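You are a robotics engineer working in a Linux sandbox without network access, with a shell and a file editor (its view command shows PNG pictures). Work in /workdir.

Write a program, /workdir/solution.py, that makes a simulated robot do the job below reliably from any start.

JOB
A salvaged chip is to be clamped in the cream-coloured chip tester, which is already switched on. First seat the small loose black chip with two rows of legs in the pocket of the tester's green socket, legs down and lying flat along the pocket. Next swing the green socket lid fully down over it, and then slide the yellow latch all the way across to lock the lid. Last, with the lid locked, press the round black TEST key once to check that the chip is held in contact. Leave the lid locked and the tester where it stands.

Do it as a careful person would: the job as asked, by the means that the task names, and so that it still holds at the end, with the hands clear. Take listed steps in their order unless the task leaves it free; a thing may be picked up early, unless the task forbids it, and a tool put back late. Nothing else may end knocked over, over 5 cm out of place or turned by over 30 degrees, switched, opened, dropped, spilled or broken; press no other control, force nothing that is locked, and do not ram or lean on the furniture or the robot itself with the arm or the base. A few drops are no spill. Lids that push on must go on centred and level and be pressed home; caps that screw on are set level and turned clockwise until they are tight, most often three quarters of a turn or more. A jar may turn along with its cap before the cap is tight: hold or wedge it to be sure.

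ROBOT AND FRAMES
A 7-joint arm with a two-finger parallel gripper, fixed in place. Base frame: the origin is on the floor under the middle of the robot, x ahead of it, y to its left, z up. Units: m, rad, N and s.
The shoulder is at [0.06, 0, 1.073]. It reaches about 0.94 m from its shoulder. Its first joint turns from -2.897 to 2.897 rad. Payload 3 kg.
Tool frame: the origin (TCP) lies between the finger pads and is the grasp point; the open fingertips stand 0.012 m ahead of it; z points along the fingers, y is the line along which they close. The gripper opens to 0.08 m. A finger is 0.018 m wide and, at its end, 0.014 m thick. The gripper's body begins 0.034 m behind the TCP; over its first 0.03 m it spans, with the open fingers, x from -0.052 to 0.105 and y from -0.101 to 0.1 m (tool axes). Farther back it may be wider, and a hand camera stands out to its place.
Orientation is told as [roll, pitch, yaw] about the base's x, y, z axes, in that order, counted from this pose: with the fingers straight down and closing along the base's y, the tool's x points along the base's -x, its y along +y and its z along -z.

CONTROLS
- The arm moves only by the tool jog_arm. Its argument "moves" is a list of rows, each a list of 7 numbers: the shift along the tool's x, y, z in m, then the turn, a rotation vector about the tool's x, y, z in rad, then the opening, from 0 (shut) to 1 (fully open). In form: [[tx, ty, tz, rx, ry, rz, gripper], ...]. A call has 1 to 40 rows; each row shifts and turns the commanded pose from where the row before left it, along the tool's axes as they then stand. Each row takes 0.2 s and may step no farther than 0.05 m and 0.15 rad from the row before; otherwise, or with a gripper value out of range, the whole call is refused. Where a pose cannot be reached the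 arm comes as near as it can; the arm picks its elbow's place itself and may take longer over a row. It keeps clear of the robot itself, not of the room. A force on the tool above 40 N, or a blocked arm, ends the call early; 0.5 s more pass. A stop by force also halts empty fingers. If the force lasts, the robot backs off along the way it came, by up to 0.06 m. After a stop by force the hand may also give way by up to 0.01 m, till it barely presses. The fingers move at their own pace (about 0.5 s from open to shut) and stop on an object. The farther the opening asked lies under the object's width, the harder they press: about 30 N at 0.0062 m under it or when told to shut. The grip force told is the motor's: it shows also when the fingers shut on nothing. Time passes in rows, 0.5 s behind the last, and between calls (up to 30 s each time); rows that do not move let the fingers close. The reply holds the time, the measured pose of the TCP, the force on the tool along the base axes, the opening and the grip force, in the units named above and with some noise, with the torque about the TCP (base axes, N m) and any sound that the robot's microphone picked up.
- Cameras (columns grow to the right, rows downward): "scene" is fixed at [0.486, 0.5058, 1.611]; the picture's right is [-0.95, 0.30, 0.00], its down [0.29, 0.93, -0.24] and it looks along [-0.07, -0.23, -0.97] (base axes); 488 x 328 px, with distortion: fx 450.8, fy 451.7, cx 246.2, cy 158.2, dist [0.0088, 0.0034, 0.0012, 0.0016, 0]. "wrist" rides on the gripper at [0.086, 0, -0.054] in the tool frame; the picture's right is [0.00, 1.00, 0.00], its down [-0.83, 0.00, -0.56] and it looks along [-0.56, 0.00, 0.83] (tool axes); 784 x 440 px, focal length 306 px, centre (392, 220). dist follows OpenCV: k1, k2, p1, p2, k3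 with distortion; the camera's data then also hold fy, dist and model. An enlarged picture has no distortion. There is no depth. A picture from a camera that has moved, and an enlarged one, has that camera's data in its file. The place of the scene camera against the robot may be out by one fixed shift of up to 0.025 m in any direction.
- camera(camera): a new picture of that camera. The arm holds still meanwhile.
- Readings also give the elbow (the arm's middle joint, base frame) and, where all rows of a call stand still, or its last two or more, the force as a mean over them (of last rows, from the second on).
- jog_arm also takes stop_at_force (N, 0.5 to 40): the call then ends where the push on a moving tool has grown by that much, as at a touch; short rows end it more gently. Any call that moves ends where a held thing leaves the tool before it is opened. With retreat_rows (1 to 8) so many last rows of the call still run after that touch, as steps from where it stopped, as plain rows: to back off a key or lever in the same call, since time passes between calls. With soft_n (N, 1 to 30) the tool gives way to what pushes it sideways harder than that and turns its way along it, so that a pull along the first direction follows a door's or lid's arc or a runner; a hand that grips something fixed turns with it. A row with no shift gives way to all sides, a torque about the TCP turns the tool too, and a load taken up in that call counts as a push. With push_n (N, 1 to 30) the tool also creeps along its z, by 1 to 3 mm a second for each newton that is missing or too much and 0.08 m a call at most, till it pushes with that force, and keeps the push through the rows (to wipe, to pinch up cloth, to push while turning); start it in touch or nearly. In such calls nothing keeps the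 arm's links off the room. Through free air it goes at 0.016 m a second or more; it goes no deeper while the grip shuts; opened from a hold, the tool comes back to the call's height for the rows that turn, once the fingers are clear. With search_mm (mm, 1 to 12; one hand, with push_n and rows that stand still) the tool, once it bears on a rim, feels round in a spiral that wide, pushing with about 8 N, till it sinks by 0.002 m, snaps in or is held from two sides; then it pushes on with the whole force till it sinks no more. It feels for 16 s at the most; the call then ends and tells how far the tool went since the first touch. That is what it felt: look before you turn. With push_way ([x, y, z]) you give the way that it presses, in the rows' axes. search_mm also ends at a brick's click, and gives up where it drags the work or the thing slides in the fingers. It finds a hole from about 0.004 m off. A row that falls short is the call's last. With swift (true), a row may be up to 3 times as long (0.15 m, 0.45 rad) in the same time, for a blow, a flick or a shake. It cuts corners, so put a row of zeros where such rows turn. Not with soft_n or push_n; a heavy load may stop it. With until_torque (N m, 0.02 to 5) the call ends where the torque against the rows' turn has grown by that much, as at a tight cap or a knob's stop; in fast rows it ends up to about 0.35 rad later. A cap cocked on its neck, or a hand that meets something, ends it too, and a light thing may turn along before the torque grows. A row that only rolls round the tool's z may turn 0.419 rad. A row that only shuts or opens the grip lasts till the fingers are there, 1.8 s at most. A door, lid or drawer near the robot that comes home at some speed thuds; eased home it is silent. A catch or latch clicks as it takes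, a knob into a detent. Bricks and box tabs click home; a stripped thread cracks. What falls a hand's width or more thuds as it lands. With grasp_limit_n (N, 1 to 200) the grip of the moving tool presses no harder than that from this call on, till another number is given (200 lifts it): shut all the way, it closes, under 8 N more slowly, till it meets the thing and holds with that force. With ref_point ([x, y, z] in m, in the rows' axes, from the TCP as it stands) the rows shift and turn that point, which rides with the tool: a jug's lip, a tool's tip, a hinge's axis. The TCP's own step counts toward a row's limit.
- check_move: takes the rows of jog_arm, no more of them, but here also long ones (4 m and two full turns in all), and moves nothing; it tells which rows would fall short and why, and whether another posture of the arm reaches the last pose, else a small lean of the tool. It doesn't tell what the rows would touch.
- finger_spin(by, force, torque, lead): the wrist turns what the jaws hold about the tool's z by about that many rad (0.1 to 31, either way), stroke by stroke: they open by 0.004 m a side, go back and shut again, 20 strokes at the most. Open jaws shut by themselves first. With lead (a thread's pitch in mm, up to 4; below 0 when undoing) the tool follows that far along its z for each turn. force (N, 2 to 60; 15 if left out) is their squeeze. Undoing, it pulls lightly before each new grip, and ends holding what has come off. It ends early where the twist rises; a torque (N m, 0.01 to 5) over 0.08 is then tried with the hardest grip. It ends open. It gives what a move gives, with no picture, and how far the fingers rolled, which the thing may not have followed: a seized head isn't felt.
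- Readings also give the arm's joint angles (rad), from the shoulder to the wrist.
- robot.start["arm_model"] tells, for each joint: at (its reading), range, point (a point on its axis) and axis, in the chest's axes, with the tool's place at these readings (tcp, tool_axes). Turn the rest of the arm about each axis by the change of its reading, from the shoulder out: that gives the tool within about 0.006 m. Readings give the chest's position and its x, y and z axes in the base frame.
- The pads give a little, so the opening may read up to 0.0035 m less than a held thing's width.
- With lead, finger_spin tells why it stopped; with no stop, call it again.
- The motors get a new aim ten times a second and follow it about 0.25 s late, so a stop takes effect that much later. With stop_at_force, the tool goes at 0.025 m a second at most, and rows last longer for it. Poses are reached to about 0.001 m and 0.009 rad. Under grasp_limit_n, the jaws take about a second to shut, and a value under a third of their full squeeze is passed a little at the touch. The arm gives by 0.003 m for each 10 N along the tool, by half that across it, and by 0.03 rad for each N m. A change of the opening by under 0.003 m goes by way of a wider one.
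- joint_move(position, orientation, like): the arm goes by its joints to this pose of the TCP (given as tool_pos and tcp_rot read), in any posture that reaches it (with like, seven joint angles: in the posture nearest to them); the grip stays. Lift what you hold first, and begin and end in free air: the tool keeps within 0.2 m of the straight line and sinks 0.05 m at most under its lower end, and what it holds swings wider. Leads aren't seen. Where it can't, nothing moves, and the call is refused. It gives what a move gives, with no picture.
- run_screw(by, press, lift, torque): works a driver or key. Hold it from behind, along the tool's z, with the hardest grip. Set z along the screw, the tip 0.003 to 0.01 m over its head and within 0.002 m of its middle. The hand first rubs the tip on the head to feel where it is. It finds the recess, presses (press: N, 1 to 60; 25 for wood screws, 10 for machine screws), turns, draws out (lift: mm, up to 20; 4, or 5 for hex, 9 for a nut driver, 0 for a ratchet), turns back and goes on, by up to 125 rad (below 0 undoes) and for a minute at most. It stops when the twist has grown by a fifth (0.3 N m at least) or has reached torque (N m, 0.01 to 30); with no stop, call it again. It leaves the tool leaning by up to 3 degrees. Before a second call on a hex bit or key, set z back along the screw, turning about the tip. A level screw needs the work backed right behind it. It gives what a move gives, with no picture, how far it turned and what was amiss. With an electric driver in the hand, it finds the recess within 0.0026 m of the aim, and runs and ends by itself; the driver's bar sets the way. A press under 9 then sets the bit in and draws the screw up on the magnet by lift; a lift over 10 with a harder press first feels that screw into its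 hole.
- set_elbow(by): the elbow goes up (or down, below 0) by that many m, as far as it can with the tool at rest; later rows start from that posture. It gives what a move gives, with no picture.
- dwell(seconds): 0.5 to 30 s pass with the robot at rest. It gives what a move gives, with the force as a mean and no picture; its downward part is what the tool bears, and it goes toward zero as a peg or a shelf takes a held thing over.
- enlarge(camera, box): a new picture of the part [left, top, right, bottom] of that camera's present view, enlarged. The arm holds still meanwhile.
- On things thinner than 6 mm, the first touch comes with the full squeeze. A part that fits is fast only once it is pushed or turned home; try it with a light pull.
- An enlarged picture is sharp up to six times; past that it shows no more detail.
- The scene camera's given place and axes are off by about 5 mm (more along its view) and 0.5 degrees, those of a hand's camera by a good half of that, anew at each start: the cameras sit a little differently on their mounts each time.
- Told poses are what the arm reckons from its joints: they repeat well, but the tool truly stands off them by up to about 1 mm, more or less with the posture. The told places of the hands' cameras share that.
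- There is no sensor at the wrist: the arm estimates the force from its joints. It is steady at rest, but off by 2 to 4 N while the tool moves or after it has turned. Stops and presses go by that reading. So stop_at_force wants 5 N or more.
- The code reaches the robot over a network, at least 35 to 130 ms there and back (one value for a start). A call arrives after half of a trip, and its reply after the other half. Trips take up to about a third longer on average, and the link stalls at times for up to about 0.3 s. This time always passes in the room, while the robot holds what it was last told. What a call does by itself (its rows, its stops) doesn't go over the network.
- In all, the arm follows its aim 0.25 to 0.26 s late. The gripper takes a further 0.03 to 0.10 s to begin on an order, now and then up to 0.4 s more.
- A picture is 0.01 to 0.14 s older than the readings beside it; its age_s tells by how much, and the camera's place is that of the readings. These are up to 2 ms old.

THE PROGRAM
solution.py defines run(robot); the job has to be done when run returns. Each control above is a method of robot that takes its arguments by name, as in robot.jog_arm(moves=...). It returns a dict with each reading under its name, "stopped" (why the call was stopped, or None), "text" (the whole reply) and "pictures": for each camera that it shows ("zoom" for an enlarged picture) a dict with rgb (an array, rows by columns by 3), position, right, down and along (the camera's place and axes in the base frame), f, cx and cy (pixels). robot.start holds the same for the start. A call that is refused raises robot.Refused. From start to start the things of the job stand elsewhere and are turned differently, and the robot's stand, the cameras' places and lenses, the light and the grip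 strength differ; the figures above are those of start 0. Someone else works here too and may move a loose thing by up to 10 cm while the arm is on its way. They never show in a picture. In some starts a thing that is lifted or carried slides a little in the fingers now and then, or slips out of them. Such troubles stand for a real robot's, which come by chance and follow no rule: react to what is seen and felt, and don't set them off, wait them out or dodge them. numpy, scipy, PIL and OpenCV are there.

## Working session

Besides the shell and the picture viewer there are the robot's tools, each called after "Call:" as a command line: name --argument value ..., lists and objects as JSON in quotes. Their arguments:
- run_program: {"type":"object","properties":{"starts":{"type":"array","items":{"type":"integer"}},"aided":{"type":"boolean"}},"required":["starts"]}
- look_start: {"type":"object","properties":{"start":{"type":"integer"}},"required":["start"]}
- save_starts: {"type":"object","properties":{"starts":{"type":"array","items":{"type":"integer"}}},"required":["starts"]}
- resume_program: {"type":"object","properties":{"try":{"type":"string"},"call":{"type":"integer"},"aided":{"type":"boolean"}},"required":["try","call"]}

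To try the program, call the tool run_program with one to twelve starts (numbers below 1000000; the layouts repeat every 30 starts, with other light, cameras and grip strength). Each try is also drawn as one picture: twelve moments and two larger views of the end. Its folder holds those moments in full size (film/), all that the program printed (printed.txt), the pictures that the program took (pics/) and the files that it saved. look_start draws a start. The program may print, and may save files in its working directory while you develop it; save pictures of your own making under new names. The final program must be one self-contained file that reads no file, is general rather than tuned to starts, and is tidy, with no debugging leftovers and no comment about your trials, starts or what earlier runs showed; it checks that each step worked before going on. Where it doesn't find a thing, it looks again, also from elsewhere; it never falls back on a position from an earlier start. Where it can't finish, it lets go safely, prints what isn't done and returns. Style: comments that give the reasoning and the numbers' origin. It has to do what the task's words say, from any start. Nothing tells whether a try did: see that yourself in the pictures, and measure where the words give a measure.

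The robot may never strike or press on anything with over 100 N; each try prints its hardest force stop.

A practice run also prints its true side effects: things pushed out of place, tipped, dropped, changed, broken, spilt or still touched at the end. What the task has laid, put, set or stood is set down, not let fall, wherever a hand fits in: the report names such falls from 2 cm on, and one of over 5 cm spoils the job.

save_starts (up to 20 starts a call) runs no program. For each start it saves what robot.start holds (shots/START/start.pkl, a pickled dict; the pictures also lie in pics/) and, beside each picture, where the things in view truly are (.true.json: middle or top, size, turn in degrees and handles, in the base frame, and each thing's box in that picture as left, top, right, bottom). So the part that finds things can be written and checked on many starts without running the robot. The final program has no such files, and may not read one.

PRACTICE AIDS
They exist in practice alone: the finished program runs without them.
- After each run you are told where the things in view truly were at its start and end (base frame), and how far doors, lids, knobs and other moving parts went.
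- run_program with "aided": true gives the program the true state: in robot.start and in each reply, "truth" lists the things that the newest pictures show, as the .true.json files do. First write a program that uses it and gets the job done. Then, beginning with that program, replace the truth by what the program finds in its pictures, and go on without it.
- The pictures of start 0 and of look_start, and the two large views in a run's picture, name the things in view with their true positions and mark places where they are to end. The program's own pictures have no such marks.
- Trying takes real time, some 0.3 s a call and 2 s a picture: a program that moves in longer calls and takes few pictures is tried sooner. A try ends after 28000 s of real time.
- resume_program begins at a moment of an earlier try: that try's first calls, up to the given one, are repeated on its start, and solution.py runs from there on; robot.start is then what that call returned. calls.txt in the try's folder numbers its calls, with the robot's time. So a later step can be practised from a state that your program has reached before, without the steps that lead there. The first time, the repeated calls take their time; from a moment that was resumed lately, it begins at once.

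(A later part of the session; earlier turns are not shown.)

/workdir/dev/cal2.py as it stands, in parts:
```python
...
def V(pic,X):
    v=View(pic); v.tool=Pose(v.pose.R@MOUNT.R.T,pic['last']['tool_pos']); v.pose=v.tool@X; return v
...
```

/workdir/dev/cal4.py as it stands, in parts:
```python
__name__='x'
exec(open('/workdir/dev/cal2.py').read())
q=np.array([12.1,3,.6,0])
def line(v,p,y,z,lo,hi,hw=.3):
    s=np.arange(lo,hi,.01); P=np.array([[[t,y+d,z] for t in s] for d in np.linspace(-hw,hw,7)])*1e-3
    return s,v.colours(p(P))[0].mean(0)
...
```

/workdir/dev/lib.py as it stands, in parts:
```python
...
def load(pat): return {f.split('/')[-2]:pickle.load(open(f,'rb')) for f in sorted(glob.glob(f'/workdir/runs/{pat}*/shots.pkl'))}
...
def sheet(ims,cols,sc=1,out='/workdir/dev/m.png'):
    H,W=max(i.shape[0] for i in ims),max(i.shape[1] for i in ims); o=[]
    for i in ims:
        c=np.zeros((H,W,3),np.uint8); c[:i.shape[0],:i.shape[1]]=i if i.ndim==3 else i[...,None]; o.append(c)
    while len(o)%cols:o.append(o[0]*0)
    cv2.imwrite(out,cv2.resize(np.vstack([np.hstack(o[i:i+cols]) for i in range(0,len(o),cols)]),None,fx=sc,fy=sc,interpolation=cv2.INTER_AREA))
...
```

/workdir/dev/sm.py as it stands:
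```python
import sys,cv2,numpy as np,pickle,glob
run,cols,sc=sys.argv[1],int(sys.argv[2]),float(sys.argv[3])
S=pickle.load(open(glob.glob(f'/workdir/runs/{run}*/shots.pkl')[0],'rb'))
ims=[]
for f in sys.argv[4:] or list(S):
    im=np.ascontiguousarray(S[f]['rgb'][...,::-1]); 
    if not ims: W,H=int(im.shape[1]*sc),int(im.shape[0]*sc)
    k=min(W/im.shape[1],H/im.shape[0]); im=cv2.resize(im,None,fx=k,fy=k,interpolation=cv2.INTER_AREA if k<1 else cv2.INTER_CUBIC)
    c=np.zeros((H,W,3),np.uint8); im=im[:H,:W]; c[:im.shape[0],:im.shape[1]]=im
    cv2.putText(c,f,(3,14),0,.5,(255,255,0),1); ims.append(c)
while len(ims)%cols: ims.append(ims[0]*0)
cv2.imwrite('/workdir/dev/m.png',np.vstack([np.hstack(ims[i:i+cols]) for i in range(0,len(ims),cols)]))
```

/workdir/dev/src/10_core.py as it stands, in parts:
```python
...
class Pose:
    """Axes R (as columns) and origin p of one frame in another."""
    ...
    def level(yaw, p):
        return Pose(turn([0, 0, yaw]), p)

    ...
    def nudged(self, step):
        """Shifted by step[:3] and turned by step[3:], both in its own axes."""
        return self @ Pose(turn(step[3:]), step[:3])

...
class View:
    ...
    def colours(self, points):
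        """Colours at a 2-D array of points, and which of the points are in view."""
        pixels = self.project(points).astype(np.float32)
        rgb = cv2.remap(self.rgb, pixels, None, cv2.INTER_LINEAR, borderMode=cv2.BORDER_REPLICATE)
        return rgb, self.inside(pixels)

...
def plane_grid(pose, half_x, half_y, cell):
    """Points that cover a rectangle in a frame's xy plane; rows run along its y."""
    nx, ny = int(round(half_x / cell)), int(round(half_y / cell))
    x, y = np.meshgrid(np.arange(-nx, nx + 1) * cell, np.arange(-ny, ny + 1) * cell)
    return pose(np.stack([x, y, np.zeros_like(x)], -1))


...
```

Call:
run_program --starts '[0]' --aided true

```text
start 0: the program ran to its end; ended at 127 s after 104 calls; force stops 1, the hardest at 40 N; side effects: none; picture: runs/008_start0/film.png
truly, at the start (base frame, m): logic chip middle [0.505, 0.471, 0.743], turned -68.0 degrees; test socket top [0.645, 0.4, 0.774], turned -90.0 degrees; test socket lid middle [0.667, 0.4, 0.806], turned to 100.0 degrees (shut 0.0, open 100.0); test socket latch middle [0.626, 0.433, 0.785], slid to 0.0 (shut 0.007, open 0.0); test key middle [0.588, 0.365, 0.776], slid to -0.0 (shut 0.0, open 0.002)
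truly, at the end (base frame, m): logic chip middle [0.505, 0.471, 0.743], turned -68.0 degrees; test socket top [0.645, 0.413, 0.774], turned -94.0 degrees; test socket lid middle [0.637, 0.413, 0.783], turned to -0.0 degrees (shut 0.0, open 100.0); test socket latch middle [0.628, 0.44, 0.785], slid to 0.007 (shut 0.007, open 0.0); test key middle [0.585, 0.382, 0.776], slid to -0.0 (shut 0.0, open 0.002); supply trimmer middle [0.642, 0.369, 0.777], turned to 120.0 degrees (shut 0.0, open 240.0); chip tester middle [0.64, 0.413, 0.763], turned -94.0 degrees; chip tester switch middle [0.587, 0.442, 0.779], slid to 0.01 (shut 0.0, open 0.01); hot plate dial middle [0.906, 0.3, 0.771], turned to 0.0 degrees (shut 0.0, open 180.0); small blue board middle [0.924, 0.465, 0.742], turned -84.0 degrees; hot plate middle [0.98, 0.34, 0.781], turned -90.0 degrees; fume fan switch middle [0.955, 0.54, 0.759], slid to 0.0 (shut 0.0, open 0.01); spare circuit board middle [0.79, 0.695, 0.761], turned -90.0 degrees; perfboard middle [0.924, 0.6, 0.741], turned -90.0 degrees; black test lead middle [0.795, 0.068, 0.747]; fume fan middle [1.0, 0.57, 0.821], turned -90.0 degrees
truly, parts that move: test socket lid turns from 0 (shut) to 100 (open) degrees: 100 at the start, -0 to 100 on the way, -0 at the end; test socket latch slides from 7 (shut) to 0 (open) mm: 0 at the start, 0 to 7 on the way, 7 at the end; test key slides from 0 (shut) to 2 (open) mm: -0 at the start, -0 to 1.5 on the way, -0 at the end; chip tester switch slides from 0 (shut) to 10 (open) mm: 10 at the start, 10 to 10 on the way, 10 at the end; supply trimmer turns from 0 (shut) to 240 (open) degrees: 120 at the start, 120 to 120 on the way, 120 at the end; hot plate dial turns from 0 (shut) to 180 (open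) degrees: 0 at the start, 0 to 0 on the way, 0 at the end; fume fan switch slides from 0 (shut) to 10 (open) mm: 0 at the start, 0 to 0 on the way, 0 at the end
 got
     [('t lid', -0.0), ('latch', 0.007), ('t key', -0.0)] [0.645, 0.413, 0.774] tip [-58.8 -19.6  19.2] [-2.6, -1.7, 4.1] stopped in row 9: the force on the tool changed by as much as was asked; the commanded pose now lies on the row's line, as far along as the tool got None
time: 92.8
tool_pos: [0.6253, 0.4582, 0.8051]
tcp_rot: [0.004, 0.0, 0.0]
ft_force: [-2.2, -1.9, 5.9]
wrist_torque: [-0.1, 0.04, -0.14]
width: 0.0003
grip_force: 1.1
joint angles: [0.737, 0.897, -0.072, 1.403, 0.079, 0.841, 0.639]
elbow: [0.285, 0.196, 1.2063]
joints allow a turn about the tool's z of: [1.745, -4.712]
chest position: [-0.0002, -0.0001, 1.073]
chest axes: [[1.0, 0.0, 0.0002], [0.0, 1.0, 0.0001], [-0.0002, -0.0001, 1.0]]
stops so far: 1, the hardest at 40 N
stopped in row 9: the force on the tool changed by as much as was asked; the commanded pose now lies on the row's line, as far along as the tool got
     [('t lid', -0.0), ('latch', 0.007), ('t key', -0.0)] [0.645, 0.413, 0.774] tip [-58.2 -19.7  19.1] [-2.2, -1.9, 5.9] stopped in row 9: the force on the tool changed by as much as was asked; the commanded pose now lies on the row's line, as far along as the tool got None
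     [('t lid', -0.0), ('latch', 0.007), ('t key', -0.0)] [0.645, 0.413, 0.774] tip [-0.9 30.5 68.4] [-0.4, -0.6, 1.9] None None
     [('t lid', -0.0), ('latch', 0.007), ('t key', -0.0)] [0.645, 0.413, 0.774] tip [ 34.2 -55.7   7.2] [0.1, -1.5, 1.2] None None
     [('t lid', -0.0), ('latch', 0.007), ('t key', -0.0)] [0.645, 0.413, 0.774] tip [ 34.5 -55.9   3.5] [0.5, -0.1, -0.3] None None
     [('t lid', -0.0), ('latch', 0.007), ('t key', -0.0)] [0.645, 0.413, 0.774] tip [ 34.4 -55.9   2.5] [-0.2, 0.0, 0.6] None None
     [('t lid', -0.0), ('latch', 0.007), ('t key', 0.0004)] [0.645, 0.413, 0.774] tip [ 34.5 -55.8   2.2] [0.3, 0.1, 0.8] None None
     [('t lid', -0.0), ('latch', 0.007), ('t key', 0.0014)] [0.645, 0.413, 0.774] tip [ 34.4 -55.7   0.9] [-0.5, 0.1, 1.2] None None
     [('t lid', -0.0), ('latch', 0.007), ('t key', 0.0015)] [0.645, 0.413, 0.774] tip [ 34.4 -55.7   0.7] [-0.2, -0.4, 2.2] None None
     [('t lid', -0.0), ('latch', 0.007), ('t key', 0.0015)] [0.645, 0.413, 0.774] tip [ 34.4 -55.7   0.6] [-1.1, -0.9, 4.4] None None
     [('t lid', -0.0), ('latch', 0.007), ('t key', 0.0015)] [0.645, 0.413, 0.774] tip [ 34.4 -55.7   0.5] [-1.9, -1.5, 6.5] None None
     [('t lid', -0.0), ('latch', 0.007), ('t key', -0.0)] [0.645, 0.413, 0.774] tip [-1.6 30.4 67.9] [0.0, 0.7, -0.1] None None
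```

```bash
cd /workdir; head -17 runs/008_start0/printed.txt; python3 dev/sm.py 008 3 .8 l20 l1 l2 l3 k0 k1 k2 k3 k4
```

```text
off [0, 0, 3]
[ 0.2 -0.3] [ 0.4 -0.2 -0. ] [ 0.6 -0.2 -0. ] [ 0.6 -0.3 -0. ]
[-0.6 -0.7] [-0.2  0.2  0.3] [0.3 0.2 0.2] [ 0.1 -0.  -0.2]
[0.4 0.6] [ 0.3 -0.6  0.4] [ 0.6 -0.6 -0.1] [ 0.5 -0.6 -0.2]
[0.1 0.3] [ 0.7 -0.5 -0.1] [ 0.7 -0.5  0.1] [ 0.4 -0.4 -0.2]
[0.1 0.6] [ 0.6 -0.8 -0. ] [ 0.7 -0.8 -0.1] [ 0.6 -1.  -0. ]
[ 0.4 -0.7] [ 0.6 -0.6 -0.2] [ 0.5 -0.4 -0. ] [ 0.6 -0.6 -0.1]
[ 0.5 -0.7] [ 0.5 -0.9 -0.4] [ 0.6 -0.8 -0.4] [ 0.8 -0.8 -0.4]
off [3, -3, 3]
[ 0.3 -0.5] [-0.1 -1.  -0.8] [ 0.2 -0.7 -0.7] [ 0.1 -0.8 -0.6]
[0.5 0.1] [ 0.2 -1.2 -0.9] [ 0.3 -1.2 -0.9] [ 0.1 -1.1 -1.1]
[-0.3 -0.1] [-0.2 -1.3 -0.7] [-0.5 -1.1 -0.9] [-0.4 -1.3 -1. ]
[-0.7 -0.5] [-0.4 -0.7 -1.6] [-0.5 -0.7 -1.5] [-0.4 -0.6 -1.5]
[0.2 0.2] [ 0.1 -1.1 -1.4] [-1.1 -0.9 -1.3] [-1.  -0.9 -1.2]
[ 0.2 -0.2] [-0.8 -1.5 -1.5] [-0.9 -1.4 -1.9] [-0.8 -1.4 -1.7]
[0.7 0.7] [-0.9 -1.  -1.5] [-0.8 -1.1 -1.4] [-0.7 -1.1 -1.5]
     [('t lid', 100.0), ('latch', 0.0), ('t key', -0.0)] [0.645, 0.4, 0.774] tip [-1.  49.  46.3] [1.2, 1.0, -1.8] None None
```

View /workdir/dev/m.png

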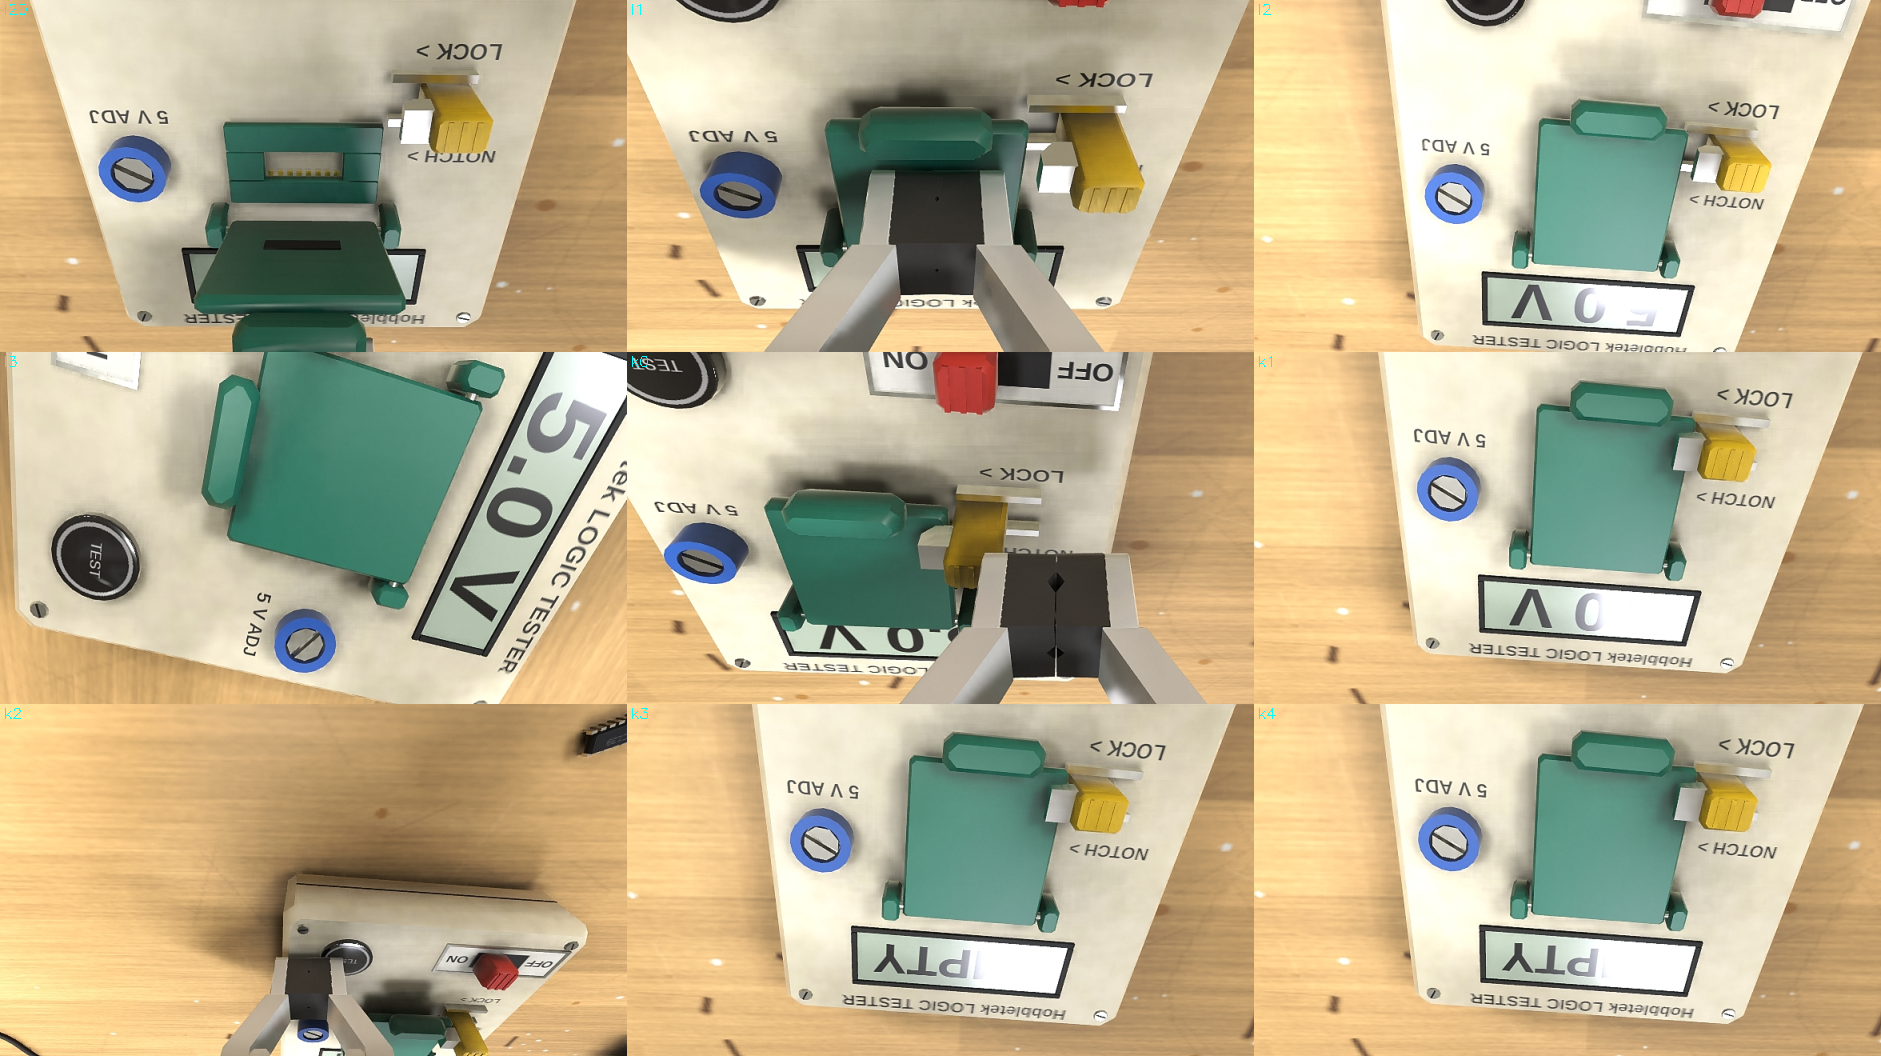

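```bash
cd /workdir; grep -E "^     \[|^stopped|sound|hear" runs/008_start0/printed.txt | cut -c1-185 | sed 's/the force on the tool//' | head -30
```

```text
     [('t lid', 100.0), ('latch', 0.0), ('t key', -0.0)] [0.645, 0.4, 0.774] tip [-1.  49.  46.3] [1.2, 1.0, -1.8] None None
     [('t lid', 94.9), ('latch', 0.0), ('t key', -0.0)] [0.645, 0.4, 0.774] tip [-0.6 39.  46.4] [0.9, -1.1, 0.1] None None
     [('t lid', 82.0), ('latch', 0.0), ('t key', -0.0)] [0.645, 0.4, 0.774] tip [-1.3 28.7 46.4] [0.2, 0.0, 0.7] None None
     [('t lid', 69.1), ('latch', 0.0), ('t key', -0.0)] [0.645, 0.4, 0.774] tip [-0.3 19.2 44.8] [-1.4, 0.3, 0.0] None None
     [('t lid', 54.9), ('latch', 0.0), ('t key', -0.0)] [0.645, 0.4, 0.774] tip [-1.3  8.9 41.8] [0.3, -0.5, 0.5] None None
     [('t lid', 44.6), ('latch', 0.0), ('t key', -0.0)] [0.645, 0.4, 0.774] tip [-1.5  2.1 36.2] [0.0, -1.1, -0.1] None None
     [('t lid', 32.3), ('latch', 0.0), ('t key', -0.0)] [0.645, 0.4, 0.774] tip [-0.8 -4.4 28.7] [-0.2, 0.8, -0.3] None None
     [('t lid', 20.7), ('latch', 0.0), ('t key', -0.0)] [0.645, 0.4, 0.774] tip [-1.2 -7.3 22. ] [-0.1, -0.1, 0.5] None None
     [('t lid', 10.6), ('latch', 0.0), ('t key', -0.0)] [0.645, 0.4, 0.774] tip [-1.6 -9.3 16.3] [1.2, -0.3, -0.1] None None
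     [('t lid', 4.7), ('latch', 0.0), ('t key', -0.0)] [0.645, 0.4, 0.774] tip [-1.4 -9.2 12.6] [0.0, 0.6, -0.1] None None
heard: thud
stopped in row 8:  changed by as much as was asked; the commanded pose now lies on the row's line, as far along as the tool got
     [('t lid', -0.0), ('latch', 0.0), ('t key', -0.0)] [0.645, 0.4, 0.774] tip [-1.2 -9.2  9.5] [-1.0, -0.2, 1.8] stopped in row 8:  changed by as much as was aske
     [('t lid', -0.0), ('latch', 0.0), ('t key', -0.0)] [0.645, 0.413, 0.774] tip [ 0.3 19.1 69.8] [-1.3, 0.8, 0.2] None None
stopped in row 1:  passed its limit at 40 N (the readings are from after the stop); the commanded pose is now the measured one
     [('t lid', -0.0), ('latch', 0.0057), ('t key', -0.0)] [0.645, 0.413, 0.774] tip [-61.  -19.1  19.4] [-1.8, 1.8, 2.5] stopped in row 1:  passed its limit at 40 
heard: click
stopped in row 10:  changed by as much as was asked; the commanded pose now lies on the row's line, as far along as the tool got
     [('t lid', -0.0), ('latch', 0.007), ('t key', -0.0)] [0.645, 0.413, 0.774] tip [-59.4 -19.3  19.1] [-1.3, 0.7, 3.4] stopped in row 10:  changed by as much as w
stopped in row 9:  changed by as much as was asked; the commanded pose now lies on the row's line, as far along as the tool got
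     [('t lid', -0.0), ('latch', 0.007), ('t key', -0.0)] [0.645, 0.413, 0.774] tip [-58.9 -19.4  18.9] [-1.9, -1.6, 3.0] stopped in row 9:  changed by as much as w
stopped in row 8:  changed by as much as was asked; the commanded pose now lies on the row's line, as far along as the tool got
     [('t lid', -0.0), ('latch', 0.007), ('t key', -0.0)] [0.645, 0.413, 0.774] tip [-59.3 -19.4  19.3] [-0.8, 0.1, 3.3] stopped in row 8:  changed by as much as wa
stopped in row 9:  changed by as much as was asked; the commanded pose now lies on the row's line, as far along as the tool got
     [('t lid', -0.0), ('latch', 0.007), ('t key', -0.0)] [0.645, 0.413, 0.774] tip [-58.8 -19.6  19.2] [-2.6, -1.7, 4.1] stopped in row 9:  changed by as much as w
stopped in row 9:  changed by as much as was asked; the commanded pose now lies on the row's line, as far along as the tool got
     [('t lid', -0.0), ('latch', 0.007), ('t key', -0.0)] [0.645, 0.413, 0.774] tip [-58.2 -19.7  19.1] [-2.2, -1.9, 5.9] stopped in row 9:  changed by as much as w
     [('t lid', -0.0), ('latch', 0.007), ('t key', -0.0)] [0.645, 0.413, 0.774] tip [-0.9 30.5 68.4] [-0.4, -0.6, 1.9] None None
     [('t lid', -0.0), ('latch', 0.007), ('t key', -0.0)] [0.645, 0.413, 0.774] tip [ 34.2 -55.7   7.2] [0.1, -1.5, 1.2] None None
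     [('t lid', -0.0), ('latch', 0.007), ('t key', -0.0)] [0.645, 0.413, 0.774] tip [ 34.5 -55.9   3.5] [0.5, -0.1, -0.3] None None
```

```bash
cd /workdir
cat > dev/cal5.py <<'E'
__name__='x'
exec(open('/workdir/dev/cal2.py').read())
S8=load('008')['008_start0'];ims=[]
def rect(v,p,z,hx,hy,c,cy=0):
    im=np.ascontiguousarray(v.colours(plane_grid(p.nudged([0,cy*1e-3,z*1e-3,0,0,0]),hx*1e-3,hy*1e-3,c*1e-3))[0][::-1,:,::-1]).astype(np.uint8);o=im.copy()
    for x in range(-hx//10*10,hx+1,10): cv2.line(o,(int((x+hx)/c),0),(int((x+hx)/c),2000),(255,0,0));cv2.putText(im,str(x),(int((x+hx)/c),10),0,.35,(0,0,255))
    for y in range(-hy//10*10,hy+1,10): cv2.line(o,(0,int((hy-y)/c)),(2000,int((hy-y)/c)),(255,0,0));cv2.putText(im,str(y+cy),(0,int((hy-y)/c)),0,.35,(0,0,255))
    return cv2.addWeighted(im,.75,o,.25,0)
ims.append(rect(V(S6['t8'],X0),Pose.level(-90.6*DEG,[.6445,.3998,.7735]),0,70,85,.25))
p=Pose.level(-94.3*DEG,[.645,.413,.7735])
ims.append(rect(V(S8['l2'],X0),p,9.7,50,60,.177));ims.append(rect(V(S8['k1'],X0),p,19.3,50,60,.177))
sheet(ims,3)
E
python3 dev/cal5.py
```

```text
(no output)
```

View /workdir/dev/m.png

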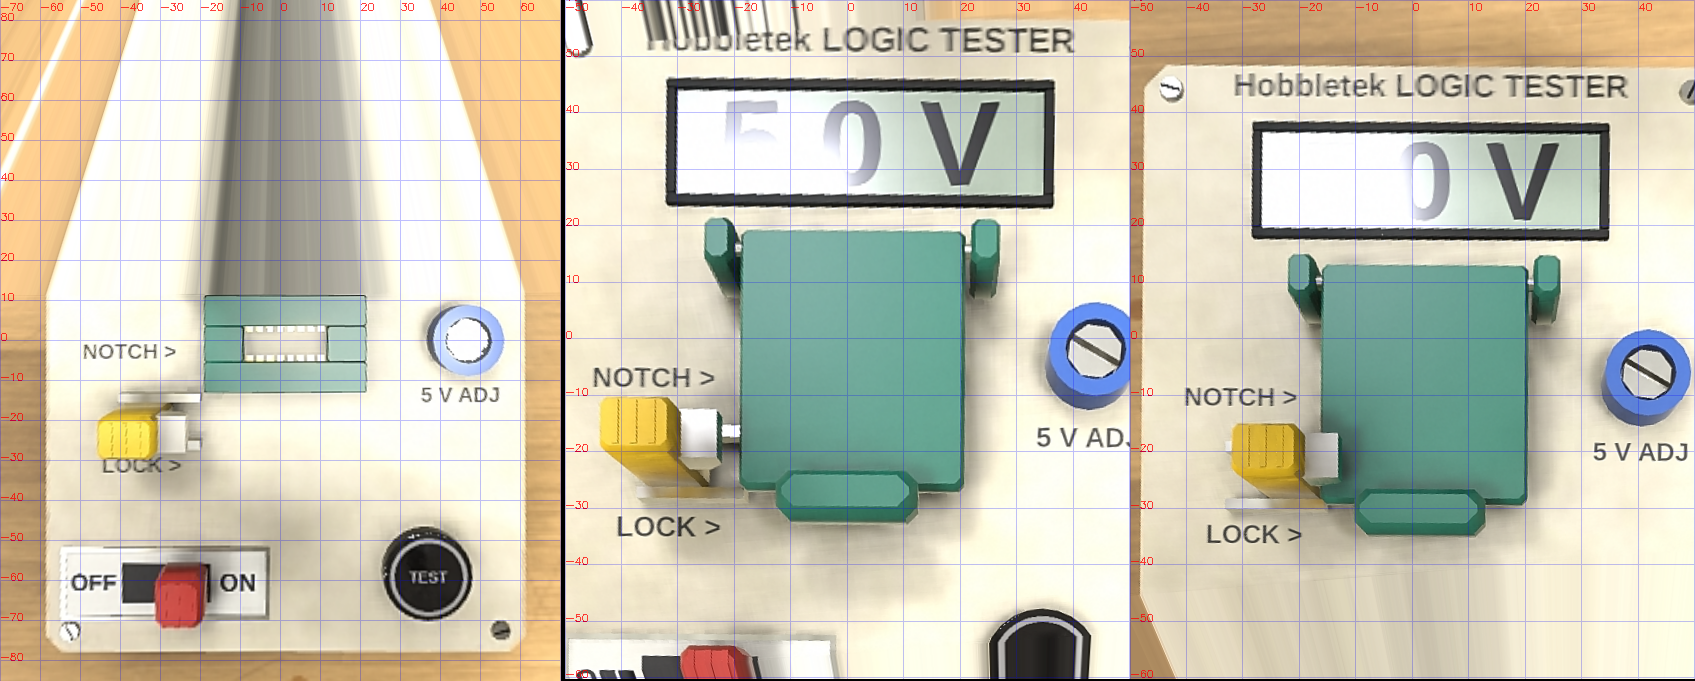

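```bash
cd /workdir && ls && ls dev dev/src runs
```

```text
dev
pics
runs
shots
solution.py
start0
dev:
base.py
cal2.py
cal3.py
cal4.py
cal5.py
cal_pad.py
lib.py
m.png
m2.png
mm.py
mont.py
sc0.png
sc1.png
sc2.png
sm.py
src
summ.py
summ.txt
wr0.png
wr1.png
wr2.png

dev/src:
10_core.py

runs:
002_start1
004_start0
005_start0
006_start0
007_start1
007_start10
007_start14
007_start20
007_start25
007_start4
007_start5
007_start7
008_start0
```

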